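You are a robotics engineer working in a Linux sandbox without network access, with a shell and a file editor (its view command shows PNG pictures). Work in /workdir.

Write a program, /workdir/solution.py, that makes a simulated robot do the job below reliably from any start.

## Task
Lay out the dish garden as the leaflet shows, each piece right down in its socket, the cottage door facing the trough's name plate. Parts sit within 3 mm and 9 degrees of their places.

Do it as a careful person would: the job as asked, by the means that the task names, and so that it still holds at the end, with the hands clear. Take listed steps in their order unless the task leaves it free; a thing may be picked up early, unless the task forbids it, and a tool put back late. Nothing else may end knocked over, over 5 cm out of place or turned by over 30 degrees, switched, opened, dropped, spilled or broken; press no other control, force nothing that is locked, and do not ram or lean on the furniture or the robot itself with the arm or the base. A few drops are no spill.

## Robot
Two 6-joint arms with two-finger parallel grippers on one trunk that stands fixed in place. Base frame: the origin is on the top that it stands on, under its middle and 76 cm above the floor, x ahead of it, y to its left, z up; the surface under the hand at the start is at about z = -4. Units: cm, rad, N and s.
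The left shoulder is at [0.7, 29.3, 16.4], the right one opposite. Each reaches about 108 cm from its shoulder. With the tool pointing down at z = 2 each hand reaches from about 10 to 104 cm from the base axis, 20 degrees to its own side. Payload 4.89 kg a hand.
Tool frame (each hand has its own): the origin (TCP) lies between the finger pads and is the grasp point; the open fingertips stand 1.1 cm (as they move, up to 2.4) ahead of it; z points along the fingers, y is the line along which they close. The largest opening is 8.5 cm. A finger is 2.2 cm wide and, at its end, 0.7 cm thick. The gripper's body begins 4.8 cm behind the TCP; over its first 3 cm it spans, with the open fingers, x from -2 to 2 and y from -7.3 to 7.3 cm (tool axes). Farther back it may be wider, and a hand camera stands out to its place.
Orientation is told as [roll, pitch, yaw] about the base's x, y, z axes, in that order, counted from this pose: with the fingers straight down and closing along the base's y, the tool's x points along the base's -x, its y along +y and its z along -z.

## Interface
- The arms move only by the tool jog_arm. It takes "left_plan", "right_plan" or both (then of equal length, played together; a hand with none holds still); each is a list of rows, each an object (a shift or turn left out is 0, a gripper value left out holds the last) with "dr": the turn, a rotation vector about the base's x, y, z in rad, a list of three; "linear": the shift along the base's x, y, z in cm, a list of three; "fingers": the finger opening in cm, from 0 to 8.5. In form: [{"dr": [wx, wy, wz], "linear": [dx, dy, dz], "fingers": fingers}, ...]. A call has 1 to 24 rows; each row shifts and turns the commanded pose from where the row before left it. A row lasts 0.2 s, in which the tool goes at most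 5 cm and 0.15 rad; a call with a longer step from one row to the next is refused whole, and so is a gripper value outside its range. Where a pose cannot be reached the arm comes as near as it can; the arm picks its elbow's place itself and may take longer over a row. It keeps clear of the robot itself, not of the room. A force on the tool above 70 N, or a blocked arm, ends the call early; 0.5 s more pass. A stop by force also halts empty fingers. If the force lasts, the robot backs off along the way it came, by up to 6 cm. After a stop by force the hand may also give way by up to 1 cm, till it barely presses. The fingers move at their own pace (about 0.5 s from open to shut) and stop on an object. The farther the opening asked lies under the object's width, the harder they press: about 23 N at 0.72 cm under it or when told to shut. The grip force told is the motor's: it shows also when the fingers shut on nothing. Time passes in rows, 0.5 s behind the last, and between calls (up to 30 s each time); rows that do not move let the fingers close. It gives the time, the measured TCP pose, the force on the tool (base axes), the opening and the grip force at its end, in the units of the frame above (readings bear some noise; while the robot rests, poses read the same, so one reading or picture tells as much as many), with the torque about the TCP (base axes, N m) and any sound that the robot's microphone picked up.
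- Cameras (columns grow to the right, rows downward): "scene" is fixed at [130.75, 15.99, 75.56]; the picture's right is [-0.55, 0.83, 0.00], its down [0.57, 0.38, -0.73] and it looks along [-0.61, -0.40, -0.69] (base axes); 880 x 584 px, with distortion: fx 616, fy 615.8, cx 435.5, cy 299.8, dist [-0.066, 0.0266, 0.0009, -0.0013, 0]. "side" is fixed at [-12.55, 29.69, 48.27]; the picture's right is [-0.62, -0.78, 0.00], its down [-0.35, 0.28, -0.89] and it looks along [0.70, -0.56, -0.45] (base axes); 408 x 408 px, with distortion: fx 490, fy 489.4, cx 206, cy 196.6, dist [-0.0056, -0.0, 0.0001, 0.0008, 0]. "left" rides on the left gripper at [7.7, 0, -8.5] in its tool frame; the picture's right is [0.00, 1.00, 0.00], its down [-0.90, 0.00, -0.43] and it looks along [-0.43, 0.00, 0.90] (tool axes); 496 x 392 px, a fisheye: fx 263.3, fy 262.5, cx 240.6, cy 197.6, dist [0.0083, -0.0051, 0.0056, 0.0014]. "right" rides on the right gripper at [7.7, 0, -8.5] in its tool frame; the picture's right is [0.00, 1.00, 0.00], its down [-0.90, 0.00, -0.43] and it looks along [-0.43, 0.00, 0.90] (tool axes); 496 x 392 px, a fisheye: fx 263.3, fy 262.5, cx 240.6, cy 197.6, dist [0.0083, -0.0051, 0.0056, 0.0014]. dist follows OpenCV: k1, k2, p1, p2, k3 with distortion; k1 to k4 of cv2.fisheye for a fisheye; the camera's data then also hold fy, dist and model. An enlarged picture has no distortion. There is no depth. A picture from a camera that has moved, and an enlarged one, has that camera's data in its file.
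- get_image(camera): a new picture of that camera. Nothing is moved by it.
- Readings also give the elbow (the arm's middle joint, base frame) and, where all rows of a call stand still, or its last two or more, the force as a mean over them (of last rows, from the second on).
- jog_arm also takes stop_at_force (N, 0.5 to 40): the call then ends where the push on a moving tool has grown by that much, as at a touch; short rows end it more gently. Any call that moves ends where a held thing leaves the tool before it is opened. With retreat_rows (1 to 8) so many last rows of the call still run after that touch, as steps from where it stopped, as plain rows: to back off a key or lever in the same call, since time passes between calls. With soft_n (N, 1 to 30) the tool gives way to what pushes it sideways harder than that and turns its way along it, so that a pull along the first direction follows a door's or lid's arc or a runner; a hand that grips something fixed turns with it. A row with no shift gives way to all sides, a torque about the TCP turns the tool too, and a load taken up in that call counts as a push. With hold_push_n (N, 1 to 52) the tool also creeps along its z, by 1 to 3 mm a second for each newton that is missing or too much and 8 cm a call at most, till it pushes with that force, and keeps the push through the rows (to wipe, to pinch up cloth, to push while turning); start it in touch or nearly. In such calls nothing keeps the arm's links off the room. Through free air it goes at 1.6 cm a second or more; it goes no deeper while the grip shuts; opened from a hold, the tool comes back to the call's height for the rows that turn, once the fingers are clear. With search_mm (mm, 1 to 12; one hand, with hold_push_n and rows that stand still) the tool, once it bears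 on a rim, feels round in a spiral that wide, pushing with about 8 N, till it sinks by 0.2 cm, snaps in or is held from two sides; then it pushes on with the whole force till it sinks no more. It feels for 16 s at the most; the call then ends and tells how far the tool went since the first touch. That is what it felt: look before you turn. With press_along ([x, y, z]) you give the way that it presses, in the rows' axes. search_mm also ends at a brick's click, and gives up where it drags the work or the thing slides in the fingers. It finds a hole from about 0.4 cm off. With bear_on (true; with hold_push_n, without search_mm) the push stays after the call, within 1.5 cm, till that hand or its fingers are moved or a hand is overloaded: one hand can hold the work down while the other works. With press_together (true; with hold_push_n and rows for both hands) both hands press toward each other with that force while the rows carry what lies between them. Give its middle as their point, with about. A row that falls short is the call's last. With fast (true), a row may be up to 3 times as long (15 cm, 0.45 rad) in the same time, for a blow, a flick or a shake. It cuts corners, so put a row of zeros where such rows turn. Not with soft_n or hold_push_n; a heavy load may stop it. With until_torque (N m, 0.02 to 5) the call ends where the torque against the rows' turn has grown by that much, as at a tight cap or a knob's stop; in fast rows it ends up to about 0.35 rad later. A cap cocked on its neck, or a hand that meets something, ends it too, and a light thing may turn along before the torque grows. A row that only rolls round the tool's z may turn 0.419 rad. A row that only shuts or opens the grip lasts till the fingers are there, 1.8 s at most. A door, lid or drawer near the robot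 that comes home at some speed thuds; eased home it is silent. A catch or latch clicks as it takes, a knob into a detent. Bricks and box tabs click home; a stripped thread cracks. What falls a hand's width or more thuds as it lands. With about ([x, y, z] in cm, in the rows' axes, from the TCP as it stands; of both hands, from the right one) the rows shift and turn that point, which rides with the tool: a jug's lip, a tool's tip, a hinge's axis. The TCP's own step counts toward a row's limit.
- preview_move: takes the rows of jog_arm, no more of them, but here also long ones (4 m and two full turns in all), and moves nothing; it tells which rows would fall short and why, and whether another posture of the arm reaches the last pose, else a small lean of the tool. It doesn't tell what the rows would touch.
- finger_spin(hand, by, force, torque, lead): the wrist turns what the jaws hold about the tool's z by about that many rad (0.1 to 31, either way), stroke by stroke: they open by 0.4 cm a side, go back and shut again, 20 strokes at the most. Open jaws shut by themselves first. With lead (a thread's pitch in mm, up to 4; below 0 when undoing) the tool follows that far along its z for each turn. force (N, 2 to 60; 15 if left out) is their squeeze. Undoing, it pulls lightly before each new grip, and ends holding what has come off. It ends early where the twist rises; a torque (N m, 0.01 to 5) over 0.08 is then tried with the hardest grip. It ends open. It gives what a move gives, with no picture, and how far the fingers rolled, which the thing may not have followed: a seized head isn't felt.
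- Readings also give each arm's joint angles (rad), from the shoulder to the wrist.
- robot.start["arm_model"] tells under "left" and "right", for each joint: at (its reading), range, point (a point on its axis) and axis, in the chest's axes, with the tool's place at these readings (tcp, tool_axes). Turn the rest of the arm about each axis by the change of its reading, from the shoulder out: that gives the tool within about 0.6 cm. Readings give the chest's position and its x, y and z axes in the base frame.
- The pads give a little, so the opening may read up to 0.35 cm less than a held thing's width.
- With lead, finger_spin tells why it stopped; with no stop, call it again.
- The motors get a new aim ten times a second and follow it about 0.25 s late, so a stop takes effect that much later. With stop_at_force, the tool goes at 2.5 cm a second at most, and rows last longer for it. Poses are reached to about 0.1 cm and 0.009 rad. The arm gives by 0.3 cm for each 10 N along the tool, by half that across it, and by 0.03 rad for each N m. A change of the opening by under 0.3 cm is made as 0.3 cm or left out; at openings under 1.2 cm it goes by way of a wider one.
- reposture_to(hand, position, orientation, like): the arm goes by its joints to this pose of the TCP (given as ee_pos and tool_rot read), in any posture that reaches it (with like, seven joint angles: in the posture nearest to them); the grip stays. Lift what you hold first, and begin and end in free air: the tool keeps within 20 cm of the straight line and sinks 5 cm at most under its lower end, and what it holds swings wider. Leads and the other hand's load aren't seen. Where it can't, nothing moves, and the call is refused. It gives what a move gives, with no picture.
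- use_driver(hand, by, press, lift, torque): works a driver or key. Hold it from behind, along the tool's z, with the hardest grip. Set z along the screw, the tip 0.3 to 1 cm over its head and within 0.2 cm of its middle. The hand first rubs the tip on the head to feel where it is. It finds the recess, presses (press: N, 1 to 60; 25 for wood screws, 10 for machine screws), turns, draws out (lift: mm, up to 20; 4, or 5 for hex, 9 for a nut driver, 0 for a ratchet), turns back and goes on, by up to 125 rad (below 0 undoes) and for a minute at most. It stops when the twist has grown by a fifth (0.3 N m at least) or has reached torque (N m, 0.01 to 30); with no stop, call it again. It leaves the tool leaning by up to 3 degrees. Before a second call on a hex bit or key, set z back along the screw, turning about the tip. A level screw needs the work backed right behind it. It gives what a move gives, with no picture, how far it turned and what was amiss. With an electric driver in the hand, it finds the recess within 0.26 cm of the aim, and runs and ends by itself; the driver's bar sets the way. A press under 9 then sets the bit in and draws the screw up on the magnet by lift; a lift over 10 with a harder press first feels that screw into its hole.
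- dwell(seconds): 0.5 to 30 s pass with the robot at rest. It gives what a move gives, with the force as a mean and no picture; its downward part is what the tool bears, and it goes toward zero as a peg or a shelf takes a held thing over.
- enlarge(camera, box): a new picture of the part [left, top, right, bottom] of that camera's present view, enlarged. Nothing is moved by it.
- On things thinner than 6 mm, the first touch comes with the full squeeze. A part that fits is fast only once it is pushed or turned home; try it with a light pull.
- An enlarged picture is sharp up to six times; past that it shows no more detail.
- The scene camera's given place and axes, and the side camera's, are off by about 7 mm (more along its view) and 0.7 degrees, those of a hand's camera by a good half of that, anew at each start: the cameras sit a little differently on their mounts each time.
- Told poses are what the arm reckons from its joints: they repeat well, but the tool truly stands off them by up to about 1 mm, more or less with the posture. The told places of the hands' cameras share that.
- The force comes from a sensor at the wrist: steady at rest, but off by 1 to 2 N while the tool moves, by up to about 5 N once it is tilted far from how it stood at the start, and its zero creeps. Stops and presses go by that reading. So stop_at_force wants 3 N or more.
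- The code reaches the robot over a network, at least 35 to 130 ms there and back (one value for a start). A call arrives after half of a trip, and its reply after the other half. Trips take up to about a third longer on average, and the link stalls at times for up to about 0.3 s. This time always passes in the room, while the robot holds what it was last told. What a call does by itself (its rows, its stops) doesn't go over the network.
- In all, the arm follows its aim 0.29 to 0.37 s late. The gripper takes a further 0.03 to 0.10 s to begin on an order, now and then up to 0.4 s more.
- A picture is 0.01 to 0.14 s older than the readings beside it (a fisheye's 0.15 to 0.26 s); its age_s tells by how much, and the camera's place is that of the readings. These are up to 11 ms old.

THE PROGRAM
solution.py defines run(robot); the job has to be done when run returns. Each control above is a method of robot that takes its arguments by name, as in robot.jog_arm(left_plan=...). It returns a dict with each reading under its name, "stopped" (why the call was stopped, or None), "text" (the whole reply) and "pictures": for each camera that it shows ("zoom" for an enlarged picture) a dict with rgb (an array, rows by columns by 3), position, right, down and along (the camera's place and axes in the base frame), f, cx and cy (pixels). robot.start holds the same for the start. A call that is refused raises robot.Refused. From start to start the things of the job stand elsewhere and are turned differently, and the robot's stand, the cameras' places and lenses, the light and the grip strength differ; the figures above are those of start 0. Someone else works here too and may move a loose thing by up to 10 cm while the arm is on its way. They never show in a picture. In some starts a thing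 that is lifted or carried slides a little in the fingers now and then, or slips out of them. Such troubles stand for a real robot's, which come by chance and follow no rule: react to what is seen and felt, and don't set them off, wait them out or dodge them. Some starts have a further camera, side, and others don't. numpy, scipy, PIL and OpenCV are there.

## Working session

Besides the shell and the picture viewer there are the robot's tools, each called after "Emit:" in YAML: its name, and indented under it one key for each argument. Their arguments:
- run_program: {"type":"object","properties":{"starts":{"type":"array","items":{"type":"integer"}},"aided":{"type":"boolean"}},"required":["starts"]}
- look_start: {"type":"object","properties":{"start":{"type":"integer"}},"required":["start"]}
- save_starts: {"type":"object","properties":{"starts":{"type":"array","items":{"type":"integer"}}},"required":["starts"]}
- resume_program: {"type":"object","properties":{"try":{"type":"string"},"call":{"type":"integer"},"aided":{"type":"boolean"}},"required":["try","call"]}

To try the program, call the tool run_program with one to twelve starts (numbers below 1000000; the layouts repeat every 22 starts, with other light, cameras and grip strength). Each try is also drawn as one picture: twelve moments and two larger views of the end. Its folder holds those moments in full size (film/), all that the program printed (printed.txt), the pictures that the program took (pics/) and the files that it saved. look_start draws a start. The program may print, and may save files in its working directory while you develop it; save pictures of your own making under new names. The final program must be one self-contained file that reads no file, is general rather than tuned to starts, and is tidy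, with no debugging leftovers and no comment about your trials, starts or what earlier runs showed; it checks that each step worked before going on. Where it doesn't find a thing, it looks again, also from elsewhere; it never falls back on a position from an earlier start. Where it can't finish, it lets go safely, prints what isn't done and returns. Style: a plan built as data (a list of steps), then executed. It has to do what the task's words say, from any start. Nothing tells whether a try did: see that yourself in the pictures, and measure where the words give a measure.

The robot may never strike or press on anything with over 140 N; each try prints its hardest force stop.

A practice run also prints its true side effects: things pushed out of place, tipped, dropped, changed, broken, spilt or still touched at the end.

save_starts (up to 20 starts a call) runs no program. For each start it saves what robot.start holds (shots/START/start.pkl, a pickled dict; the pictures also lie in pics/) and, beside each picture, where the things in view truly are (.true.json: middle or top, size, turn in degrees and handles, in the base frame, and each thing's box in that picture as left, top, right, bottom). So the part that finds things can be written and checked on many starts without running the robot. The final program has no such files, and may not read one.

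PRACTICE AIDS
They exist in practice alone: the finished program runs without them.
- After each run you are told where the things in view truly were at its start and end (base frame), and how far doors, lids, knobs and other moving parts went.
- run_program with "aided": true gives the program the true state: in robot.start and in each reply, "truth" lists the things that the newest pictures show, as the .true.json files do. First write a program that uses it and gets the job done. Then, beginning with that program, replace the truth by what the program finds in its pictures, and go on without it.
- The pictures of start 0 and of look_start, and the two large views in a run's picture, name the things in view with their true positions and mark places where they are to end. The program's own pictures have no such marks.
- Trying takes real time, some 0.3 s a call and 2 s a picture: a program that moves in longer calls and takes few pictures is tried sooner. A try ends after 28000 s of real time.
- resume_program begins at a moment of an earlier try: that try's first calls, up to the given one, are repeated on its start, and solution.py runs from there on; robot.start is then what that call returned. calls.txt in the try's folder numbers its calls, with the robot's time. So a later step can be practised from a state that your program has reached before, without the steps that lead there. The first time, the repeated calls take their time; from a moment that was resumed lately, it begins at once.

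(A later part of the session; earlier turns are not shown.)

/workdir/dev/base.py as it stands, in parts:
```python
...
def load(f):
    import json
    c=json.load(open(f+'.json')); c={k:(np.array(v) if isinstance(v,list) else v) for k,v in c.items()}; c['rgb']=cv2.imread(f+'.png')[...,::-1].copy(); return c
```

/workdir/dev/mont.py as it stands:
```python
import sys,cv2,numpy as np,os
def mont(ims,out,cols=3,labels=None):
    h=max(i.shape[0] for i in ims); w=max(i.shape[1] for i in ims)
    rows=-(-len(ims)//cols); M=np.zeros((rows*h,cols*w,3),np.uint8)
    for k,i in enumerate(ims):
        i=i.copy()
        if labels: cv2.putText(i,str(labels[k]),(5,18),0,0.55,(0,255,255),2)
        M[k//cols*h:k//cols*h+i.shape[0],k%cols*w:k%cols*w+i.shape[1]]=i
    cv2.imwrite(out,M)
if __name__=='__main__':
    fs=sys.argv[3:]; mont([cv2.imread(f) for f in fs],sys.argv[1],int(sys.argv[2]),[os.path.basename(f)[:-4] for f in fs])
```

```bash
cd /workdir; ls runs/032_start344/pics | head -8; ls runs/032_start344/pics | wc -l; ls runs/032_start344/*.png runs/032*/../032*.png 2>/dev/null | head; python dev/mont.py v/m1.jpg 2 runs/032_start344/n103_study.jpg runs/032_start344/n108_study.jpg runs/032_start344/n110_study.jpg runs/032_start344/n097_confirm.jpg; cat src/d_paints.py; cat src/f_sight.py
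```

```text
000_left.json
000_left.png
000_right.json
000_right.png
000_scene.json
000_scene.png
000_side.json
000_side.png
448
runs/032_start344/film.png
# ---------------------------------------------------------------- colours

SHADE_FLOOR = 4.0
NEUTRAL = np.array([0.02, -0.08])
# Log brightness, redness and blueness of each paint once the moss has its own colour, then how
# far its strength and its hue stray. What "leaves" look like is left open.
PAINTS = {
    "wood": (4.7, 0.28, -0.42, 0.07, 0.045), "leaves": (4.0, 0.0, -0.5, 1.0, 1.0),
    "moss": (4.26, -0.21, -1.0, 0.25, 0.10), "ring": (5.3, 0.13, -0.32, 0.08, 0.05),
    "plaster": (5.1, 0.13, -0.25, 0.06, 0.03), "recess": (4.8, 0.13, -0.24, 0.05, 0.03),
    "white": (5.0, 0.14, -0.22, 0.07, 0.03), "stem": (4.8, 0.16, -0.26, 0.07, 0.025),
    "stone": (4.4, 0.08, -0.17, 0.07, 0.03), "slate": (4.2, 0.04, -0.17, 0.055, 0.03),
    "bore": (3.4, 0.0, -0.06, 0.08, 0.06), "blue": (4.1, -0.38, 0.39, 0.25, 0.12),
    "amber": (4.6, 0.25, -0.86, 0.17, 0.06), "panes": (4.3, 0.28, -0.95, 0.55, 0.08),
    "brick": (4.3, 0.80, -0.36, 0.10, 0.05), "flue": (3.5, 0.72, -0.20, 0.18, 0.09),
    "clay": (4.5, 0.65, -0.54, 0.09, 0.05), "red": (4.1, 1.44, -0.28, 0.38, 0.15),
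    "yellow": (4.3, 0.32, -2.0, 0.75, 0.10), "timber": (4.0, 0.43, -0.40, 0.11, 0.055),
    "water": (3.1, -0.40, 0.30, 0.28, 0.10), "deck": (4.4, 0.42, -0.54, 0.10, 0.04),
    "rail": (4.0, 1.05, -0.42, 0.22, 0.15), "soil": (3.5, 0.44, -0.47, 0.14, 0.08),
    "straw": (4.3, 0.48, -1.11, 0.18, 0.05), "lime": (3.9, -0.54, -1.19, 0.16, 0.10),
    "pink": (4.3, 0.84, 0.21, 0.11, 0.10), "teal": (4.2, -0.90, -0.12, 0.22, 0.08),
}
PAINT_NAMES = list(PAINTS)
PAINT_TABLE = np.array(list(PAINTS.values()), np.float32)
WOOD, LEAVES, MOSS, NOTHING = 0, 1, 2, -1
BRIGHTNESS_SPREAD = 0.5


def colours_of(rgb):
    """Log brightness, and how much more red and more blue there is than green, less the warmth that shade brings."""
    red, green, blue = np.moveaxis(np.log(rgb + SHADE_FLOOR), -1, 0)
    light = (red + green + blue) / 3
    shade = 4.5 - light
    return np.stack([light, red - green - 0.06 * shade, blue - green + 0.08 * shade], axis=-1)


def paint_density(colours, paints):
    """The density of these paints at these colours, and their highest density."""
    light, red, blue, strength, hue = np.moveaxis(PAINT_TABLE[paints], -1, 0)
    way = unit(np.stack([red, blue], axis=-1) - NEUTRAL).astype(np.float32)
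    off_red, off_blue = colours[..., 1] - red, colours[..., 2] - blue
    square = (((colours[..., 0] - light) / BRIGHTNESS_SPREAD) ** 2
              + ((off_red * way[..., 0] + off_blue * way[..., 1]) / strength) ** 2
              + ((off_blue * way[..., 0] - off_red * way[..., 1]) / hue) ** 2)
    return np.exp(-square / 2) / (strength * hue), 1 / (strength * hue)


def likeness(colours, paints):
    """From 0 to 1, how sure it is that these colours are these paints rather than wood, moss or anything else."""
    density, peak = paint_density(colours, paints)
    rivals = sum(np.where(np.asarray(paints) == rival, 0, paint_density(colours, rival)[0]) for rival in (WOOD, MOSS))
    return density / (density + rivals + 0.01 * peak)
# ---------------------------------------------------------------- pictures and fitting shapes to them

@dataclass
class Camera:
    """How a camera really sits on its mount, and its colour cast."""
    name: str
    mount: np.ndarray = field(default_factory=lambda: np.eye(4))
    cast: np.ndarray = field(default_factory=lambda: np.zeros(3, np.float32))


@dataclass
class View:
    """An undistorted picture, with the place of its camera, which may be off by about `slack`.

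    Its blockers are the things that may hide others in it. A wary view doesn't trust what is seen
    against a blocker either, unless that is plain.
    """
    camera: Camera
    rgb: np.ndarray
    told: np.ndarray
    focal: float
    centre: np.ndarray
    blockers: list
    slack: float
    wary: bool = False

    @classmethod
    def of(cls, camera, picture, blockers=()):
        axes = Rotation.from_matrix(np.column_stack([picture[key] for key in ("right", "down", "along")]))
        return cls(camera, np.ascontiguousarray(picture["rgb"]), pose(picture["position"], axes.as_matrix()),
                   float(picture["f"]), np.array([picture["cx"], picture["cy"]], float) - 0.5, list(blockers),
                   0.06 if camera.name in SIDES else 0.2)

    @property
    def eye(self):
        return self.told @ self.camera.mount

    def behind(self, blockers):
        return replace(self, blockers=self.blockers + list(blockers))

    def without(self, shape):
        return replace(self, blockers=[blocker for blocker in self.blockers if blocker[0] is not shape])

    def project(self, points):
        """Pixels and depths of points."""
        local = carry(inv(self.eye), points)
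        depth = np.maximum(local[..., 2], 1e-3)
        return local[..., :2] / depth[..., None] * self.focal + self.centre, depth

    def rays(self, pixels):
        flat = (np.asarray(pixels, float) - self.centre) / self.focal
        return unit(np.concatenate([flat, np.ones(flat.shape[:-1] + (1,))], axis=-1)) @ self.eye[:3, :3].T

    def holds(self, pixels, border=2):
        return np.all((pixels > border) & (pixels < np.array(self.rgb.shape[1::-1]) - 1 - border), axis=-1)

    def sample(self, pixels, blur=0.0):
        """The picture at a grid of pixels, smoothed over about `blur` pixels."""
        size = 2 * int(blur / 2) + 1
        rgb = cv2.blur(self.rgb, (size, size)) if size > 1 else self.rgb
        pixels = pixels.astype(np.float32)
        return cv2.remap(rgb, pixels[..., 0], pixels[..., 1], cv2.INTER_LINEAR,
                         borderMode=cv2.BORDER_REPLICATE).astype(np.float32)

    def colours(self, rgb):
        return colours_of(rgb) - self.camera.cast

    def open_range(self, points):
        """How far the view reaches toward each point before a blocker ends it; 0 outside the picture."""
        flat, eye = points.reshape(-1, 3), self.eye[:3, 3]
        ranges, rays = np.where(self.holds(self.project(flat)[0]), np.inf, 0), unit(flat - eye)
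        for shape, frame in self.blockers:
            middle = carry(frame, shape.middle) - eye
            close = np.flatnonzero((ranges > 0) & (middle @ middle - (rays @ middle) ** 2 < (shape.radius + 0.3) ** 2))
            for batch in np.array_split(close, -(-len(close) // 4000)) if len(close) else ():
                depth, _ = shape.cast(carry(inv(frame), eye), rays[batch] @ frame[:3, :3], swell=0.06)
                if self.wary and not shape.plain:
                    depth[np.isfinite(depth)] = 0
                ranges[batch] = np.minimum(ranges[batch], depth)
        return ranges.reshape(points.shape[:-1])

    def shows(self, points):
        return self.open_range(points) > np.linalg.norm(points - self.eye[:3, 3], axis=-1) - 0.2

    def sharpness(self, point):
        """Pixels to a cm at a point."""
        return self.focal / self.project(point)[1]


Edges = namedtuple("Edges", "points pixels normals paints scale")
# An edge found in a picture is a plane through the camera, in which a point of the shape should lie.
Match = namedtuple("Match", "points normals heights weights")


def visible_edges(shape, frame, view, spacing):
    """Spots where the view should show an edge of the shape, with the paints on both sides."""
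    eye = carry(inv(frame), view.eye[:3, 3])
    points, tangents = shape.outline(eye, spacing)
    ranges, rays = np.linalg.norm(points - eye, axis=1), unit(points - eye)
    across = np.cross(rays, tangents)
    keep = (np.linalg.norm(across, axis=1) > 0.25) & view.shows(carry(frame, points))
    keep[keep] = shape.cast(eye, rays[keep], swell=-0.02)[0] > ranges[keep] - 0.05
    points, tangents, across = points[keep], tangents[keep], unit(across[keep])
    sides = []
    for sign in (-1, 1):
        rays = unit(points + sign * 0.04 * across - eye)
        reach, parts = shape.cast(eye, rays)
        reach = np.minimum(reach, 1e3)
        sides.append((shape.paints[parts], reach, shape.normals(eye + reach[:, None] * rays, parts)))
    (paint_a, reach_a, normal_a), (paint_b, reach_b, normal_b) = sides
    crease = (np.abs(reach_a - reach_b) > 0.5) | (np.sum(normal_a * normal_b, axis=1) < 0.85)
    real = ((paint_a != paint_b) | (paint_a != NOTHING) & crease) & (paint_a != LEAVES) & (paint_b != LEAVES)
    pixels, depths = view.project(carry(frame, points))
    normals = unit((view.project(carry(frame, points + 0.01 * tangents))[0] - pixels)[:, ::-1] * [1, -1])
    sideways = view.project(carry(frame, points + 0.01 * across))[0] - pixels
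    normals *= np.sign(np.sum(normals * sideways, axis=1))[:, None]
    found = Edges(points, pixels, normals, np.column_stack([paint_a, paint_b]), view.focal / depths)
    return Edges(*(values[real] for values in found))


def fitting_paints(paints, before, after):
    """How well the colours on both sides of possible edges suit the paints expected there."""
    fit = 1.0
    for own, other, colours in ((paints[:, :1], paints[:, 1:], before), (paints[:, 1:], paints[:, :1], after)):
        like = likeness(colours, np.where(own == NOTHING, other, own))
        fit = fit * np.where(own == NOTHING, 1 - 0.6 * like, 0.2 + 0.8 * like)
    return fit


def match_edges(view, edges, reach):
    """Looks across each expected edge, up to `reach` cm each way, for a step between the right paints."""
    count, side = 12, 3
    if not len(edges.points):
        return Match(edges.points, edges.points, np.zeros(0), np.zeros(0))
    step = np.maximum(reach * edges.scale / count, 0.8)
    offsets = np.arange(-count - side, count + side + 1) * step[:, None]
    lines = edges.pixels[:, None] + offsets[..., None] * edges.normals[:, None]
    along = np.maximum(0.035 * edges.scale, 1.0)[:, None] * edges.normals[:, ::-1] * [1, -1]
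    rgb = sum(view.sample(lines + k * along[:, None]) for k in (-1, 0, 1)) / 3
    ahead, behind = rgb[:, side + 1:1 - side], rgb[:, side - 1:-1 - side]
    change = 2 * (ahead - behind) / (ahead + behind + 4 * SHADE_FLOOR)
    light = change.mean(-1, keepdims=True)
    strength = np.sqrt(light[..., 0] ** 2 + 3 * np.sum((change - light) ** 2, -1))
    colours = view.colours(rgb)
    score = strength / (strength + 0.15) * fitting_paints(edges.paints, colours[:, :-2 * side], colours[:, 2 * side:])
    score *= np.exp(-0.5 * (offsets[:, side:-side] / (0.8 * reach * edges.scale[:, None] + 1)) ** 2)
    peak = (strength[:, 1:-1] >= strength[:, :-2]) & (strength[:, 1:-1] >= strength[:, 2:])
    best = 1 + np.argmax(score[:, 1:-1] * peak, axis=1)
    rows = np.arange(len(best))
    low, top, high = (strength[rows, best + k] for k in (-1, 0, 1))
    offset = (best - count + np.clip((high - low) / (2 * (2 * top - low - high) + 1e-6), -0.5, 0.5)) * step
    weights = np.clip(score[rows, best] * peak[rows, best - 1] / 0.3, 0, 1) * (top > 0.04)
    found = edges.pixels + offset[:, None] * edges.normals
    normals = unit(np.cross(view.rays(found - along), view.rays(found + along)))
    return Match(edges.points, normals, normals @ view.eye[:3, 3], weights)


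def misses(match, frame, shift=0.0):
    """How far each spot lies from the edge matched to it."""
    return np.sum(match.normals * (carry(frame, match.points) + shift), axis=1) - match.heights


Fit = namedtuple("Fit", "frame shifts")
EDGE_SPACING, EDGE_NOISE = 0.2, 0.07


def refine(shape, frame, views, prior, reaches=(0.6, 0.35, 0.2, 0.12)):
    """Moves a shape till its edges lie on those in the views, each of which may be off by its slack.

    `prior` gives, for a pose, a vector of how unlikely it is, in standard deviations.
    """
    shifts = np.zeros((len(views), 3))
    slacks = np.repeat([view.slack for view in views], 3)
    size = 6 + 3 * len(views)
    for reach in reaches:
        matches = [match_edges(view, visible_edges(shape, shifted(frame, shift), view, EDGE_SPACING), reach)
                   for view, shift in zip(views, shifts)]
        for _ in range(3):
            doubt = prior(frame)
            slopes = np.zeros((len(doubt), size))
            slopes[:, :6] = np.array([prior(nudged(frame, twist)) - doubt for twist in 1e-4 * np.eye(6)]).T / 1e-4
            normal = slopes.T @ slopes + np.diag(np.r_[np.full(6, 0.1), slacks ** -2.0])
            pull = slopes.T @ doubt + np.r_[np.zeros(6), shifts.ravel() / slacks ** 2]
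            for index, match in enumerate(matches):
                miss = misses(match, frame, shifts[index])
                slopes = np.zeros((len(miss), size))
                slopes[:, :3] = slopes[:, 6 + 3 * index:9 + 3 * index] = match.normals
                slopes[:, 3:6] = np.cross(match.points @ frame[:3, :3].T, match.normals)
                weighted = slopes.T * match.weights / (1 + (3 * miss / reach) ** 2) / (EDGE_NOISE + reach / 4) ** 2
                normal, pull = normal + weighted @ slopes, pull + weighted @ miss
            step = -np.linalg.solve(normal, pull)
            frame, shifts = nudged(frame, step[:6]), shifts + step[6:].reshape(-1, 3)
    return Fit(frame, shifts)


def near(frame, shift_spread, turn_spread, axes=np.eye(3), about=np.zeros(3)):
    """A prior: the pose is close to this one, with spreads along and round these axes at a point of its own."""
    def prior(other):
        shift = (carry(other, about) - carry(frame, about)) @ axes
        return np.r_[shift / shift_spread, turn_of(other[:3, :3] @ frame[:3, :3].T) @ axes / turn_spread]
    return prior


POT_IN_LEAVES = 0.3


class Patch:
    """A small square of a view, taken across the line of sight to a spot."""

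    def __init__(self, view, spot, half, cell):
        self.spot, self.cell, self.eye = spot, cell, view.eye[:3, 3]
        self.sight, self.range = unit(spot - self.eye), np.linalg.norm(spot - self.eye)
        right = unit(np.cross(view.eye[:3, 1], self.sight))
        self.axes = np.array([right, np.cross(self.sight, right)])
        points = self.grid(half)
        self.colours = view.colours(view.sample(view.project(points)[0], cell * view.sharpness(spot)))
        self.open_range = view.open_range(points)
        self.shown = np.float32(self.open_range > self.range - 2.0)
        self.maps = {}

    def grid(self, half):
        steps = np.arange(-int(half / self.cell), int(half / self.cell) + 1) * self.cell
        return self.spot + np.stack(np.meshgrid(steps, steps), axis=-1) @ self.axes

    def cells(self, points):
        """Column and row offsets from the middle cell at which points are seen."""
        rays = points - self.eye
        return rays @ self.axes.T * (self.range / (rays @ self.sight))[..., None] / self.cell

    def like(self, paint):
        if paint not in self.maps:
            self.maps[paint] = np.float32(likeness(self.colours, paint))
        return self.maps[paint]

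    def paints(self, shape, rotation):
        """The depths and paints that a shape would show with its middle at the spot."""
        rays = unit(self.grid(shape.radius + 0.5) - self.eye)
        depths, parts = shape.cast(shape.middle + (self.eye - self.spot) @ rotation, rays.reshape(-1, 3) @ rotation)
        return depths.reshape(rays.shape[:2]), shape.paints[parts].reshape(rays.shape[:2])

    def sketch(self, shape, rotation):
        """Those depths, the cells of leaves, and for each paint its cells and the ones just outside beside them."""
        depths, paints = self.paints(shape, rotation)
        kernel = np.ones((2 * int(0.45 / self.cell) + 1,) * 2, np.uint8)
        leaves = paints == LEAVES
        outside = (cv2.dilate(np.uint8(leaves), kernel, iterations=2) == 0) & (paints == NOTHING)
        areas = [(paint, paints == paint) for paint in np.unique(paints[paints > LEAVES])]
        return depths, leaves, [(paint, own, (cv2.dilate(np.uint8(own), kernel) > 0) & outside) for paint, own in areas]

    def misplaced(self, shape):
        """For each cell, how much more of a pot's paint it shows than leaves would."""
        return self.like(shape.mark) - POT_IN_LEAVES

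    def scores(self, shape, rotation):
        """For each place of the shape's middle: how well its paints agree, and what share of it is in sight."""
        depths, leaves, areas = self.sketch(shape, rotation)
        inside = sum((own for _, own, _ in areas), np.zeros(depths.shape, np.float32))
        shown = cv2.matchTemplate(self.shown, inside, cv2.TM_CCORR)
        if leaves.any():
            misplaced = cv2.matchTemplate(self.misplaced(shape) * self.shown, np.float32(leaves), cv2.TM_CCORR)
            shown += np.maximum(misplaced, 0)
        agreed = sum(cv2.matchTemplate(self.like(paint) * self.shown, np.float32(own) - around, cv2.TM_CCORR)
                     for paint, own, around in areas)
        return agreed / np.maximum(shown, 0.3 * inside.sum() + 1), np.minimum(shown / (inside.sum() + 1), 1)


def edges_borne_out(shape, frame, view):
    """From 0 to 1, for each spot on the shape's visible edges, how well the view shows an edge there."""
    edges = visible_edges(shape, frame, view, EDGE_SPACING)
    match = match_edges(view, edges, 0.15)
    return match.weights * np.exp(-0.5 * (misses(match, frame) / (0.06 + 0.8 / edges.scale)) ** 2)


def agreement(shape, frame, view):
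    """From 0 to 1, how well a view bears out the paints and edges of a shape; and how much that view counts."""
    middle = carry(frame, shape.middle)
    patch = Patch(view, middle, shape.radius + 0.5, 0.12)
    depths, leaves, areas = patch.sketch(shape, frame[:3, :3])
    shown, behind = patch.open_range > depths - 0.2, patch.open_range > patch.range + 1.0
    painted = sum(np.sum(own & shown) for _, own, _ in areas)
    seen = painted + max(patch.misplaced(shape)[leaves & shown].sum(), 0)
    if seen < 20:
        return 0.0, 0.0
    paints = sum(patch.like(paint)[own & shown].sum() - 0.5 * patch.like(paint)[around & behind].sum()
                 for paint, own, around in areas)
    close = edges_borne_out(shape, frame, view)
    share = seen / np.isfinite(depths).sum()
    agreed = (max(paints, 0) + painted * close.sum() / max(len(close), 1)) / (2 * seen)
    return agreed, share * min(np.sqrt(view.sharpness(middle) / 40), 1)


def quality(shape, fit, views):
    """The agreement of all views together; it sinks where they hardly show the shape."""
    agreed, counts = np.array([agreement(shape, shifted(fit.frame, shift), view)
                               for view, shift in zip(views, fit.shifts)]).T
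    strain = max(np.linalg.norm(shift) / max(view.slack, 0.06) for view, shift in zip(views, fit.shifts))
    return agreed @ counts / max(counts.sum(), 0.3) - 0.02 * max(strain - 3, 0)


def level_fit(shape, frame, view, yaw_spread=0.002):
    """The pose of a shape that can only have slid a little, and the share of its edges that the view bears out."""
    prior = near(frame, np.array([0.4, 0.4, 0.04]), np.array([0.002, 0.002, yaw_spread]))
    best = frame, 0.0
    for start in 0.5 * np.array([0 * X, X, Y, -X, -Y]):
        fitted = refine(shape, shifted(frame, start), [replace(view, slack=0.01)], prior, (0.35, 0.2, 0.1)).frame
        close = edges_borne_out(shape, fitted, view)
        if (share := close.sum() / max(len(close), 25)) > best[1] + 0.08:
            best = fitted, share
        if share > 0.75:
            break
    return best


def displacement(view, shape, frame, in_front):
    """How far to the side a view shows a shape from where that is; nothing if it hardly shows the shape."""
    fitted, share = level_fit(shape, frame, view.without(shape).behind(in_front))
    REG.append((view.camera.name[0], round(float(share), 2), (fitted - frame)[:2, 3].round(2).tolist()))  #DBG
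    return (fitted - frame)[:3, 3] * (share > 0.3)


def registered(view, shape, frame, in_front):
    """The view moved sideways, so that it shows a shape where that is known to be."""
    offset = displacement(view, shape, frame, in_front)
    return replace(view, told=shifted(view.told, -offset), slack=0.04) if offset.any() else view


def fit_about(shape, frame, views, axes, spreads, wide_spreads):
    """The pose and quality of a shape that should be within the spreads of this pose, along and round these axes.

    A pose within the wide spreads is taken only where it suits the views clearly better.
    """
    def fitted(start, spreads, reaches):
        prior = near(frame, np.array(spreads[:3]), np.array(spreads[3:]), axes, shape.middle)
        fit = refine(shape, start, views, prior, reaches)
        return fit.frame, quality(shape, fit, views), np.sum(prior(fit.frame) ** 2)

    close = fitted(frame, spreads, (0.4, 0.2, 0.12))
    middle = pose(carry(frame, shape.middle))
    twists = [np.zeros(6)] + [size * wide_spreads[k] * np.eye(6)[k] for k in range(6) if wide_spreads[k] > 0.12
                              for size in ((-1.5, 1.5) if close[1] > 0.6 else (-3, -1.5, 1.5, 3))]
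    starts = [nudged(middle, np.r_[axes @ twist[:3], axes @ twist[3:]]) @ inv(middle) @ frame for twist in twists]
    fits = [fitted(start, wide_spreads, (0.5, 0.3, 0.2, 0.12)) for start in starts]
    wide = max(fits, key=lambda fit: fit[1] - 0.005 * fit[2])
    return (wide if wide[1] - 0.005 * wide[2] > close[1] + 0.06 else close)[:2]
```

View /workdir/v/m1.jpg

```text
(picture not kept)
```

View /workdir/runs/032_start344/pics/000_scene.png

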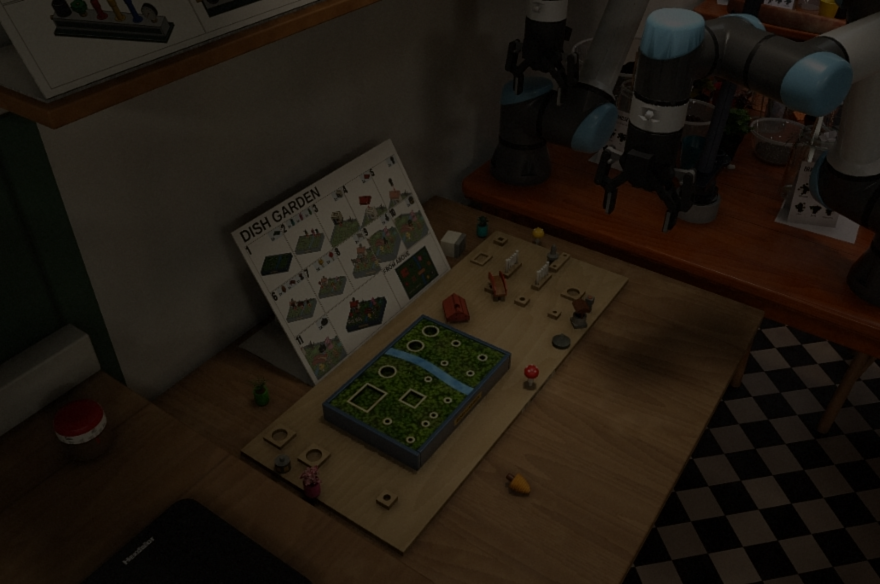

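```bash
cd /workdir; cat src/h_bench.py; cat dev/lib.py
```

```text
# ---------------------------------------------------------------- the trough, its board, and what hides them

ROUND_SOCKETS = [(-10.8, -5.6, 1.2), (-6.0, -5.5, 1.2), (2.0, -5.5, 1.2), (-10.6, 0.0, 0.5), (-5.2, 1.2, 0.3),
                 (-0.4, 1.2, 0.3), (11.0, 1.4, 0.35), (-10.1, 5.8, 0.5), (-5.6, 6.2, 0.35),
                 (1.8, 6.6, 0.3), (5.8, 6.6, 0.3), (8.0, 6.6, 0.3), (12.0, 6.6, 0.3)]
SQUARE_SOCKETS = [(8.7, -4.5, 2.31, 1.81), (4.7, 1.7, 1.31, 1.31)]
RING_Z, RING_WIDTH = 0.665, 0.383
# The blocks on the board that the kit came in: middle, half sizes and top.
HOLDERS = [(-47.25, -12.5, 1.15, 1.15, -1.8), (-39.25, -12.5, 2.0, 2.0, -2.0), (-47.25, 1.9, 3.25, 0.86, -1.8),
           (-39.25, 1.9, 2.86, 0.86, -1.8), (-39.25, -5.2, 2.86, 0.86, -1.8), (-39.25, 9.0, 1.85, 1.85, -2.0),
           (-31.25, 9.0, 0.97, 0.97, -1.8), (-31.25, 1.9, 1.15, 1.15, -1.8), (-31.25, -5.2, 0.97, 0.97, -1.8),
           (20.8, 9.0, 1.15, 1.15, -1.8), (20.8, -5.2, 1.85, 1.85, -2.0), (20.8, -12.5, 1.85, 1.85, -2.0)]
TABLE = block(TABLE_X, TABLE_Y, (-80, TABLE_Z))
BELOW_SOCKETS = block(TROUGH_X, TROUGH_Y, (-9, -0.4))
TRAY = [block(BOARD_X, BOARD_Y, (-9, BOARD_Z)), block(TROUGH_X, TROUGH_Y, (-9, MOSS_Z)),
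        *[block((x - 0.35, x + 0.35), TROUGH_Y, (-9, TROUGH_TOP)) for x in (-13.55, 13.55)],
        *[block(TROUGH_X, (y - 0.35, y + 0.35), (-9, TROUGH_TOP)) for y in (-9.05, 9.05)],
        *[block((x - a, x + a), (y - b, y + b), (-9, top)) for x, y, a, b, top in HOLDERS]]


def ring_parts():
    parts = []
    for paint, grown, top in (("ring", RING_WIDTH, RING_Z), ("moss", 0, RING_Z + 0.002)):
        zs = top - 0.004, top
        parts += [lathe(paint, [(r + grown, z) for z in zs], (x, y), 16 if r < 1 else 24) for x, y, r in ROUND_SOCKETS]
        parts += [stack(paint, [(a + grown, b + grown, z) for z in zs], (x, y)) for x, y, a, b in SQUARE_SOCKETS]
    return parts


def shape_of(solids, plain):
    signs = np.array([[i, j, k] for i in (-1, 1) for j in (-1, 1) for k in (-1, 1)])
    return Shape([Part("wood", carry(solid.frame, signs * solid.half)) for solid in solids], plain=plain)


def hull_of(balls):
    ways = unit([[i, j, k] for i in (-1, 0, 1) for j in (-1, 0, 1) for k in (-1, 0, 1) if (i + j + k) % 2])
    return Part("wood", (balls[:, None, :3] + 1.15 * balls[:, None, 3:] * ways).reshape(-1, 3))


RINGS = Shape(ring_parts())
TRAY_SHAPE = shape_of(TRAY, True)
SCREENS = [shape_of([FURNITURE["leaflet"], FURNITURE["leaflet stand"]], False), shape_of([FURNITURE["counter"]], True)]
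LINK_SHAPES = [Shape([hull_of(balls[k:k + 4]) for k in range(0, len(balls) - 1, 3)]) for balls in LINK_BALLS]


@lru_cache(maxsize=None)
def finger_shape(opening):
    face, tip = opening / 2, fingertip(opening)
    finger = [cuboid("wood", (-1.15, 1.15), (face, face + 0.8), (tip - 3.8, tip)),
              stack("wood", [(0.8, 0.35, tip - 0.4), (0.9, 0.75, tip - 1.6), (0.9, 0.75, tip - 4)], (0, face + 0.8)),
              hull_of(finger_balls(opening)[38:54])]
    return Shape(finger + [Part("wood", part.corners * [1, -1, 1]) for part in finger])


def arm_blockers(side, q, tool, opening, own_camera):
    """The shapes of an arm; for the camera that rides on it, only its fingers matter."""
    fingers = [(finger_shape(round(opening, 1)), tool)]
    if own_camera:
        return fingers
    links = [(shape, MIRROR[side] @ frame[0]) for shape, frame in zip(LINK_SHAPES, link_frames(q))]
    return fingers + links + [(HAND_SHAPE, tool)]


HAND_SHAPE = Shape([hull_of(BODY_BALLS)])


def within(points, xs, ys, border=0.0):
    return ((np.abs(points[..., 0] - np.mean(xs)) < np.ptp(xs) / 2 + border)
            & (np.abs(points[..., 1] - np.mean(ys)) < np.ptp(ys) / 2 + border))


def impassable(space):
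    """The solids that no piece can be inside of."""
    return space.furniture() + placed([TABLE], space.room) + placed([TRAY[0], BELOW_SOCKETS], space.trough)


def ground_under(trough, points):
    """The height of the table, the board or the moss under points."""
    local = carry(inv(trough), points)
    return np.select([within(local, TROUGH_X, TROUGH_Y), within(local, BOARD_X, BOARD_Y)], [MOSS_Z, BOARD_Z], TABLE_Z)


def level_grid(xs, ys, z, cell):
    x, y = np.meshgrid(np.arange(xs[0], xs[1] + 1e-6, cell), np.arange(ys[0], ys[1] + 1e-6, cell))
    return np.stack([x, y, np.full(x.shape, z)], axis=-1)


def moss_pattern(points, margin=0.0):
    """Where, among level points of the trough's frame, moss is to be seen, a margin away from rings and stream."""
    sockets = [drum(r, (-9, 9), (x, y)) for x, y, r in ROUND_SOCKETS]
    sockets += [block((x - a, x + a), (y - b, y + b), (-9, 9)) for x, y, a, b in SQUARE_SOCKETS]
    rings = np.abs(distance_to(sockets, points, 2.0) - RING_WIDTH / 2) < 0.3 + margin
    stream = np.abs(points[..., 0] + 2.8) < 0.8 + margin
    return np.float32(within(points, (-13.2, 13.2), (-8.7, 8.7)) & ~rings & ~stream)


def spot_trough(view, middle, span, yaws, cell):
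    """The trough's pose that suits a view best within `span` of `middle`, and how well it does."""
    half = 18.0
    points = level_grid(*((at - span - half, at + span + half) for at in middle[:2]), RING_Z, cell)
    pixels = view.project(points)[0]
    moss = likeness(view.colours(view.sample(pixels, cell * view.sharpness(middle))), MOSS)
    moss = np.float32(moss * view.holds(pixels))
    square = level_grid((-half, half), (-half, half), 0, cell)
    best = (-1.0, None)
    for yaw in yaws:
        pattern = moss_pattern(square @ spin(yaw * Z))
        scores = cv2.matchTemplate(moss, pattern, cv2.TM_CCOEFF) / (pattern.var() * pattern.size)
        _, score, _, (column, row) = cv2.minMaxLoc(scores)
        if score > best[0]:
            best = (score, pose([*(points[row, column, :2] + half), 0], spin(yaw * Z)))
    return best


def yaw_of(frame):
    return np.arctan2(frame[1, 0], frame[0, 0])


def find_trough(view):
    """How well a wide view of the table shows the trough, and at which pose."""
    _, rough = spot_trough(view, np.array([60.0, 0, 0]), 55, np.arange(0, 180, 5) * DEG, 0.5)
    yaws = yaw_of(rough) + (np.arange(-4, 5) + [[0], [180]]).ravel() * DEG
    return spot_trough(view, rough[:3, 3], 3, yaws, 0.2)


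def track_trough(trough, view):
    """The trough's pose in a view of the place where it was, or None."""
    frame, share = level_fit(RINGS, trough, view, 0.02)
    REG.append(("track", round(float(share), 2)))  #DBG
    if share < 0.45:
        rough = spot_trough(view, trough[:3, 3], 12, yaw_of(trough) + np.arange(-30, 31, 1.5) * DEG, 0.25)[1]
        frame, share = level_fit(RINGS, rough, view, 0.02)
    return frame if share > 0.45 else None


def ring_match(trough, view):
    """The edges of the rings on the moss, as found in a view whose camera may be off by a cm or two."""
    view = view.without(TRAY_SHAPE)
    rough = spot_trough(view, trough[:3, 3], 3.5, yaw_of(trough) + np.arange(-1, 2) * DEG, 0.15)[1]
    starts = [shifted(rough, depth * unit(rough[:3, 3] - view.eye[:3, 3])) for depth in (0, -1.1, 1.1)]
    fits = [refine(RINGS, start, [view], near(start, 0.7, 0.02), (0.4, 0.3, 0.2, 0.12)) for start in starts]
    frames = [shifted(fit.frame, fit.shifts[0]) for fit in fits]
    frame = max(frames, key=lambda frame: edges_borne_out(RINGS, frame, view).sum())
    match = match_edges(view, visible_edges(RINGS, frame, view, 0.4), 0.1)
    return match._replace(weights=match.weights * (np.abs(misses(match, frame)) < 0.1))


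def calibrate(trough, views):
    """Sets the mounts and colour casts of the views' cameras by the rings on the moss; gives the trough's pose."""
    cameras = list({view.camera.name: view.camera for view in views}.values())
    owners = [[camera.name for camera in cameras].index(view.camera.name) for view in views]
    spreads = np.r_[3.0, 3.0, 0.02, np.concatenate([MOUNT_SPREADS[camera.name == "scene"] for camera in cameras]),
                    np.full(3 * len(views), 0.04)]
    seen = [(ring_match(trough, view), view.eye) for view in views]

    def unpack(values):
        mounts = values[3:3 + 6 * len(cameras)].reshape(-1, 6)
        return (nudged(trough, np.r_[values[:2], 0, 0, 0, values[2]]), pose(mounts[:, :3], spin(mounts[:, 3:])),
                values[3 + mounts.size:].reshape(-1, 3))

    def residuals(scaled):
        frame, mounts, shifts = unpack(scaled * spreads)
        return np.concatenate([scaled] + [
            misses(match, eye @ inv(view.told @ mounts[owner]) @ shifted(frame, shift)) * match.weights / EDGE_NOISE
            for view, owner, shift, (match, eye) in zip(views, owners, shifts, seen)])

    trough, mounts, _ = unpack(least_squares(residuals, np.zeros(len(spreads)), max_nfev=8).x * spreads)
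    moss = level_grid((-12, 12), (-8, 8), MOSS_Z, 0.5).reshape(-1, 3)
    moss = carry(trough, moss[moss_pattern(moss, 0.7) > 0])
    for camera, mount in zip(cameras, mounts):
        camera.mount = mount
        samples = np.vstack([view.sample(view.project(moss)[0][None], 0.3 * view.sharpness(trough[:3, 3]))
                             [0, view.shows(moss)] for view in views if view.camera is camera])
        if len(samples) > 50:
            camera.cast = np.float32(np.median(colours_of(samples), axis=0) - PAINTS["moss"][:3])
    return trough


MOUNT_SPREADS = {False: [0.3, 0.3, 0.6, 0.006, 0.006, 0.006], True: [0.6, 0.6, 1.0, 0.012, 0.012, 0.012]}
import glob,os,sys
os.environ.setdefault('OPENBLAS_NUM_THREADS','1')
for _f in sorted(glob.glob(os.environ.get('SRC','/workdir/src')+'/[a-z]_*.py')): exec(compile(open(_f).read(),_f,'exec'))
import pickle,json,time
sys.path.insert(0,'/workdir/dev')
from mont import mont
np.set_printoptions(precision=2,suppress=True,linewidth=160)
def start(i): return pickle.load(open(f'/workdir/shots/{i}/start.pkl','rb'))
def truth(i):
    T={}
    for f in glob.glob(f'/workdir/shots/{i}/pics/000_*.true.json'):
        for th in json.load(open(f))['things']: T[(th['name'],tuple(th['centre']))]=th
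    return list(T.values())
def stand(i):
    f=[t['centre'] for t in truth(i) if t['name']=='picket fence']; f=np.mean(f,0); return np.round(f[:2]-[40.5,-20.95])
def logs(runs=(0,17,3,21,14,5),tag='012'):
    out=[]
    for i in runs:
        for e in pickle.load(open(f'/workdir/runs/{tag}_start{i}/log.pkl','rb')): e['start']=i; out.append(e)
    return out
def draw(view,items,scale=1,reach=None):
    im=cv2.resize(view.rgb[...,::-1],None,fx=scale,fy=scale,interpolation=cv2.INTER_AREA if scale<1 else cv2.INTER_CUBIC).copy()
    for sh,fr in items:
        e=visible_edges(sh,fr,view,0.08)
        for p in e.pixels: cv2.circle(im,tuple(np.round(((p+.5)*scale-.5)*8).astype(int)),6,(0,255,0),-1,cv2.LINE_AA,3)
    return im
TNAME={'plug echeveria':'echeveria','plug nerve plant':'nerve plant','plug fern':'fern','cottage':'cottage','cottage roof':'cottage roof','cottage chimney':'chimney','straw beehive':'beehive','garden bridge':'bridge','wishing well':'well','red':'red toadstool','yellow':'yellow toadstool','picket fence':'fence','lantern post':'lantern post','lantern firebox':'firebox','lantern roof':'lantern roof'}

O=np.array([79.8,-19.275,0])
def undist(cam,p,zoom=1):
    K=np.array([[p['f'],0,p['cx']-.5],[0,p.get('fy',p['f']),p['cy']-.5],[0,0,1]]); K2=K.copy(); K2[1,1]=K[0,0]
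    im=cv2.undistort(np.ascontiguousarray(p['rgb']),K,np.array(p['dist'],float),None,K2); q=dict(p); q['rgb']=im; return View.of(cam,q)
def blockers_of(state,cam):
    out=[]
    for h in SIDES:
        T=pose(state[h+'_ee_pos'],Rotation.from_euler('xyz',state[h+'_tool_rot']).as_matrix()@TOOL_DOWN)
        out+=arm_blockers(h,np.delete(state[h+'_joint angles'],2),T,state[h+'_opening'],h==cam)
    return out
def kname(t): return TNAME.get(t['name'],'toadstool')
def new_pieces(): return [Piece(k) for k in KINDS.values()]+[Piece(KINDS['fence'])]
def compare(p,T):
    """error of piece against the truth list"""
    if p.frame is None: return None
    c=[t for t in T if kname(t)==p.kind.name or (kname(t)=='toadstool' and 'toadstool' in p.kind.name)]
    t=min(c,key=lambda t:np.linalg.norm(t['centre']-p.middle)); mid=carry(p.frame,[0,0,t['size'][2]/2])
    dy=(yaw_of(p.frame)/DEG-t['yaw']-180); per=360/max(p.kind.repeats,1); dy=(dy+per/2)%per-per/2 if p.kind.repeats and t['tilt']<30 else 0
    return mid-t['centre'],tilt_of(p.frame)/DEG,t['tilt'],dy
def logviews(i,cal):
    T,c=cal[i]; cams={n:Camera(n,*c[n]) for n in c}; L=logs([i])
    for e in L: e['view']=View.of(cams[e['cam']],e['pic'],blockers_of(e['state'],e['cam'])+fixed(T,T))
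    return T,L
def note(*a,**k): pass
PLAN=LEAFLET
def fixed(T,room): return [(TRAY_SHAPE,T)]+[(s,room) for s in SCREENS]
def space_at(T):
    sp=Space(); sp.fixtures=FURNITURE; sp.room[:]=T; sp.trough[:]=T; return sp
def load_note(run,n):
    d=pickle.load(open(glob.glob(f'/workdir/runs/{run}/n{n:03d}_*.pkl')[0],'rb')); T=d['trough']; vs=[]
    for v in d['views']:
        cam=Camera(v['cam'],v['mount'],v['cast'])
        vs.append(View(cam,cv2.imdecode(v['png'],1),v['told'],v['focal'],v['centre'],blockers_of(v['state'],v['cam'])+fixed(T,d.get('room',T)),v.get('slack',.2 if v['cam']=='scene' else .06)))
    d['vs']=vs; d['space']=space_at(T); d['space'].room[:]=d.get('room',T); return d
def pic_view(run,n,cam,blockers):
    p=json.load(open(f'/workdir/runs/{run}/pics/{n:03d}_zoom.json')); p['rgb']=cv2.imread(f'/workdir/runs/{run}/pics/{n:03d}_zoom.png')[...,::-1]
    return View.of(cam,p,blockers)
def true_err(kind,frame,T):
    c=[t for t in T if kname(t)==kind.name or (kname(t)=='toadstool' and 'toadstool' in kind.name and 'toad' in t['name'])]
    if not c or frame is None: return None
    t=min(c,key=lambda t:np.linalg.norm(t['centre']-carry(frame,kind.shape.middle)))
    return carry(frame,[0,0,t['size'][2]/2])-t['centre'],round(tilt_of(frame)/DEG,1),t['tilt']
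REG=[]
```

```bash
cd /workdir; python dev/ev.py 032; cat > dev/t100.py <<'E'
from lib import *
rows=[]
for d in sorted(glob.glob('/workdir/runs/0[23]*_start*')):
    fs=sorted(glob.glob(d+'/n*_*.pkl'))
    if not fs: continue
    c={}
    for f in fs[:40]:
        for v in pickle.load(open(f,'rb'))['views']: c[v['cam']]=v['cast']
        if len(c)==3: break
    print(os.path.basename(d),' | '.join(f"{k} {c[k]}" for k in sorted(c)))
E
cd dev; python t100.py | tail -70; python - <<'E'
import glob,cv2,numpy as np
r=[]
for i in list(range(40))+list(range(200,280)):
    r.append([i]+[float(np.median(cv2.imread(f'/workdir/shots/{i}/pics/000_{c}.png'))) for c in ('scene','left','right')])
r=np.array(r); print(np.percentile(r[:,1:],[0,2,5,25,50,75,95,98,100],axis=0)); print(r[np.argsort(r[:,1])[:8]]); print([float(np.median(cv2.imread(f'/workdir/runs/032_start344/pics/000_{c}.png'))) for c in ('scene','left','right')])
E
```

```text
032_start30 n16 drift [0. 0.] 0.1deg worst [0.12 0.   1.11] ok | lean [] sound 0  cpu 198.84 real 2583.53 [] 
032_start306 n16 drift [ 0.03 -0.04] 0.2deg worst [0.16 0.   0.18] ok | lean [] sound 0  cpu 160.56 real 2183.17 [] 
032_start330 n16 drift [ 0.01 -0.04] 0.0deg worst [0.11 0.   1.03] ok | lean [] sound 0  cpu 220.66 real 2862.33 [] 
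032_start334 n16 drift [-0.34 -0.01] 0.6deg worst [0.15 0.   0.57] ok | lean [] sound 0  cpu 381.11 real 2967.43 [] 
032_start335 n16 drift [-0.02  0.04] 0.0deg worst [0.1  0.   0.98] ok | lean [] sound 0  cpu 178.29 real 2277.79 [] 
032_start336 n16 drift [-0.46 -0.04] 0.5deg worst [0.1  0.   0.52] ok | lean [('right forearm', '7')] sound 0  cpu 210.85 real 2373.83 [] 
032_start338 n16 drift [ 0.01 -0.03] -0.1deg worst [0.14 0.   1.07] ok | lean [] sound 0  cpu 193.44 real 2643.20 [] 
032_start341 n16 drift [ 0.02 -0.07] -0.0deg worst [0.09 0.   0.02] ok | lean [] sound 0  cpu 213.83 real 2694.91 [] 
032_start344 n16 drift [ 2.2  -0.33] 0.0deg worst [0. 0. 0.] BAD cottage d0.00 dz4.1 yaw46 tilt90; cottage roof d32.60 dz6.1 yaw137 tilt0; cottage chimney d23.81 dz7.8 yaw3 tilt0; plug fern d37.50 dz0.0 yaw0 tilt0; garden toadstool d16.70 dz2.2 yaw0 tilt0; picket fence d46.20 dz2.2 yaw0 tilt0; wishing well d22.02 dz2.6 yaw43 tilt0; plug nerve plant d37.66 dz0.0 yaw0 tilt0; lantern post d38.12 dz2.2 yaw0 tilt0; picket fence d39.94 dz2.2 yaw0 tilt0; garden bridge d35.28 dz2.2 yaw43 tilt0; lantern firebox d72.54 dz5.8 yaw0 tilt0; garden toadstool d48.56 dz3.4 yaw0 tilt0; plug echeveria d37.64 dz0.0 yaw0 tilt0; lantern roof d23.16 dz7.6 yaw0 tilt0; straw beehive d41.31 dz4.3 yaw0 tilt106 | lean [] sound 0  cpu 1855.32 real 5537.57 ['co
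032_start347 n16 drift [0.03 0.03] -0.2deg worst [0.1 0.  1.2] ok | lean [] sound 0  cpu 242.43 real 2650.46 [] 
032_start349 n16 drift [-0.06  0.16] 0.0deg worst [0.1  0.   0.96] ok | lean [('right forearm', '6')] sound 0  cpu 251.17 real 2770.35 [] 
032_start351 n16 drift [ 0.01 -0.02] -0.0deg worst [0.09 0.   0.02] ok | lean [] sound 0  cpu 206.61 real 2608.67 [] 
020_start46 left [ 0.25 -0.05  0.05] | right [ 0.23 -0.07  0.06] | scene [ 0.21 -0.06  0.07]
020_start48 left [-0.18 -0.   -0.03] | right [-0.01  0.01 -0.02] | scene [ 0.05 -0.02  0.02]
020_start50 left [ 0.05 -0.01  0.04] | right [0.13 0.01 0.02] | scene [0.17 0.   0.03]
020_start53 left [-0.06  0.02 -0.01] | right [-0.03  0.02 -0.02] | scene [ 0.13  0.02 -0.01]
020_start54 left [ 0.12 -0.01  0.04] | right [ 0.01 -0.02  0.04] | scene [ 0.2  -0.01  0.03]
020_start55 left [-0.06 -0.01  0.03] | right [0.05 0.   0.04] | scene [-0.04  0.01  0.03]
020_start57 left [ 0.02 -0.01  0.03] | right [-0.05  0.04 -0.  ] | scene [-0.   -0.04  0.06]
020_start59 left [ 0.1  -0.04  0.03] | right [0.04 0.01 0.  ] | scene [ 0.07  0.02 -0.01]
020_start60 left [ 0.  0. -0.] | right [-0.08  0.02 -0.02] | scene [ 0.07 -0.01 -0.01]
020_start62 left [ 0.13 -0.01  0.  ] | right [ 0.04  0.01 -0.01] | scene [ 0.09 -0.03  0.02]
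020_start63 left [ 0.13 -0.04  0.04] | right [ 0.11 -0.05  0.04] | scene [ 0.22 -0.02  0.06]
020_start64 left [-0.12 -0.    0.01] | right [-0.03 -0.04  0.02] | scene [0.18 0.   0.01]
024_start67 left [-0.   -0.    0.04] | right [-0.05 -0.04  0.07] | scene [ 0.02 -0.09  0.09]
024_start69 left [-0.02  0.03  0.  ] | right [ 0.04 -0.01  0.04] | scene [ 0.03  0.07 -0.01]
024_start70 left [-0.06 -0.05  0.04] | right [ 0.18 -0.05  0.07] | scene [-0.01  0.    0.01]
024_start72 left [0.04 0.03 0.01] | right [-0.05  0.    0.02] | scene [ 0.09 -0.02  0.03]
024_start73 left [-0.02 -0.03  0.01] | right [ 0.04 -0.04  0.03] | scene [-0.01 -0.09  0.03]
024_start75 left [ 0.15 -0.01  0.07] | right [ 0.07 -0.01  0.03] | scene [ 0.26 -0.07  0.06]
024_start76 left [0.01 0.04 0.02] | right [-0.08  0.01  0.03] | scene [0.01 0.02 0.01]
024_start77 left [ 0.11 -0.03  0.03] | right [-0.01 -0.02  0.01] | scene [ 0.03 -0.02  0.  ]
024_start78 left [0.09 0.01 0.02] | right [ 0.09 -0.02  0.02] | scene [-0.24 -0.01  0.01]
024_start81 left [ 0.14 -0.02  0.03] | right [ 0.02  0.01 -0.01] | scene [ 0.07  0.05 -0.02]
024_start84 left [-0.03  0.02  0.  ] | right [-0.06 -0.01 -0.01] | scene [ 0.05 -0.02  0.04]
024_start85 left [-0.09 -0.02  0.04] | right [-0.16  0.02  0.01] | scene [ 0.02 -0.    0.03]
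025_start101 left [ 0.05  0.   -0.  ] | right [-0.07 -0.01 -0.01] | scene [0.12 0.   0.  ]
025_start102 left [ 0.17 -0.02  0.  ] | right [ 0.18 -0.01  0.05] | scene [ 0.24 -0.09  0.08]
025_start104 left [ 0.16 -0.03  0.01] | right [0.1  0.   0.01] | scene [ 0.24 -0.06  0.05]
025_start105 left [-0.03 -0.03  0.02] | right [ 0.02 -0.01  0.01] | scene [ 0.05 -0.03  0.02]
025_start107 left [ 0.04 -0.02  0.06] | right [-0.1  -0.03  0.03] | scene [-0.06 -0.04  0.07]
025_start108 left [0.13 0.04 0.01] | right [0.11 0.02 0.03] | scene [0.06 0.   0.02]
025_start109 left [ 0.22 -0.01  0.  ] | right [ 0.09 -0.05  0.03] | scene [ 0.16 -0.01  0.01]
025_start88 left [-0.09 -0.   -0.  ] | right [-0.07 -0.03  0.03] | scene [-0.06 -0.    0.02]
025_start90 left [ 0.3  -0.14  0.  ] | right [ 0.18  0.02 -0.01] | scene [ 0.23 -0.04 -0.01]
025_start93 left [ 0.07 -0.01  0.  ] | right [ 0.02 -0.04  0.03] | scene [ 0.08 -0.02  0.  ]
025_start94 left [-0.05  0.04  0.  ] | right [-0.03  0.04 -0.04] | scene [ 0.06  0.02 -0.01]
025_start96 left [ 0.19 -0.03  0.05] | right [ 0.2  -0.05  0.04] | scene [ 0.33 -0.15  0.05]
030_start102 left [ 0.21  0.01 -0.01] | right [0.2  0.01 0.04] | scene [ 0.28 -0.01  0.04]
030_start104 left [ 0.21 -0.   -0.01] | right [ 0.16  0.03 -0.02] | scene [0.26 0.02 0.02]
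030_start110 left [ 0.22  0.08 -0.06] | right [-0.06 -0.04 -0.01] | scene [ 0.32  0.03 -0.01]
030_start129 left [ 0.02 -0.05  0.01] | right [-0.06 -0.04 -0.01] | scene [ 0.12 -0.05  0.04]
030_start203 left [ 0.17  0.02 -0.01] | right [ 0.21 -0.02  0.02] | scene [0.26 0.02 0.02]
030_start205 left [0.27 0.01 0.03] | right [ 0.11  0.04 -0.02] | scene [0.33 0.03 0.02]
030_start211 left [0.11 0.03 0.02] | right [-0.13 -0.03  0.07] | scene [0.15 0.03 0.04]
030_start274 left [0.41 0.03 0.02] | right [ 0.21  0.02 -0.01] | scene [0.33 0.03 0.01]
030_start28 left [ 0.25  0.02 -0.02] | right [ 0.36  0.03 -0.01] | scene [0.33 0.01 0.02]
030_start30 left [ 0.19 -0.   -0.03] | right [ 0.1   0.04 -0.05] | scene [0.3  0.01 0.02]
030_start96 left [0.28 0.01 0.04] | right [ 0.11 -0.01  0.01] | scene [0.41 0.04 0.01]
030_start99 left [-0.1   0.08 -0.04] | right [-0.07 -0.01  0.03] | scene [ 0.09 -0.03  0.07]
032_start30 left [ 0.19 -0.   -0.03] | right [ 0.11  0.04 -0.04] | scene [0.3  0.01 0.02]
032_start306 left [ 0.02 -0.09  0.08] | right [-0.07 -0.01  0.03] | scene [ 0.09 -0.02  0.04]
032_start330 left [ 0.05 -0.04  0.01] | right [ 0.06 -0.   -0.  ] | scene [-0.03 -0.01  0.01]
032_start334 left [0.18 0.   0.03] | right [ 0.11 -0.02  0.05] | scene [-0.01 -0.02  0.05]
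032_start335 left [ 0.12 -0.02  0.01] | right [-0.1  -0.02 -0.  ] | scene [ 0.07  0.04 -0.01]
032_start336 left [ 0.05 -0.05  0.03] | right [-0.07 -0.02  0.02] | scene [0.06 0.   0.02]
032_start338 left [ 0.04 -0.03  0.02] | right [-0.13 -0.04  0.  ] | scene [ 0.1  -0.04  0.06]
032_start341 left [ 0.06  0.03 -0.03] | right [-0.02 -0.03  0.01] | scene [-0.03  0.03 -0.02]
032_start344 left [ 0.04 -0.03 -0.01] | right [ 0.05 -0.04 -0.  ] | scene [-1.33 -0.14 -0.17]
032_start347 left [ 0.08 -0.07  0.05] | right [-0.11 -0.05  0.03] | scene [ 0.15 -0.01  0.03]
032_start349 left [ 0.   -0.05  0.01] | right [ 0.   -0.05 -0.04] | scene [ 0.02 -0.01 -0.03]
032_start351 left [ 0.11 -0.04  0.02] | right [-0.08 -0.06  0.  ] | scene [ 0.06 -0.02  0.02]
[[ 78.    77.    87.  ]
 [ 80.38  81.52  91.38]
 [ 84.    86.    93.95]
 [ 93.    95.   104.  ]
 [ 99.   102.5  112.5 ]
 [107.   109.25 123.  ]
 [118.05 128.   142.05]
 [121.   135.   145.  ]
 [126.   143.   147.  ]]
[[277.  78. 101. 113.]
 [215.  80.  86.  93.]
 [263.  80. 105. 103.]
 [ 27.  81.  86.  87.]
 [200.  82.  87.  95.]
 [231.  84.  91. 120.]
 [232.  84. 103. 104.]
 [ 14.  84.  91. 108.]]
[22.0, 108.0, 105.0]
```

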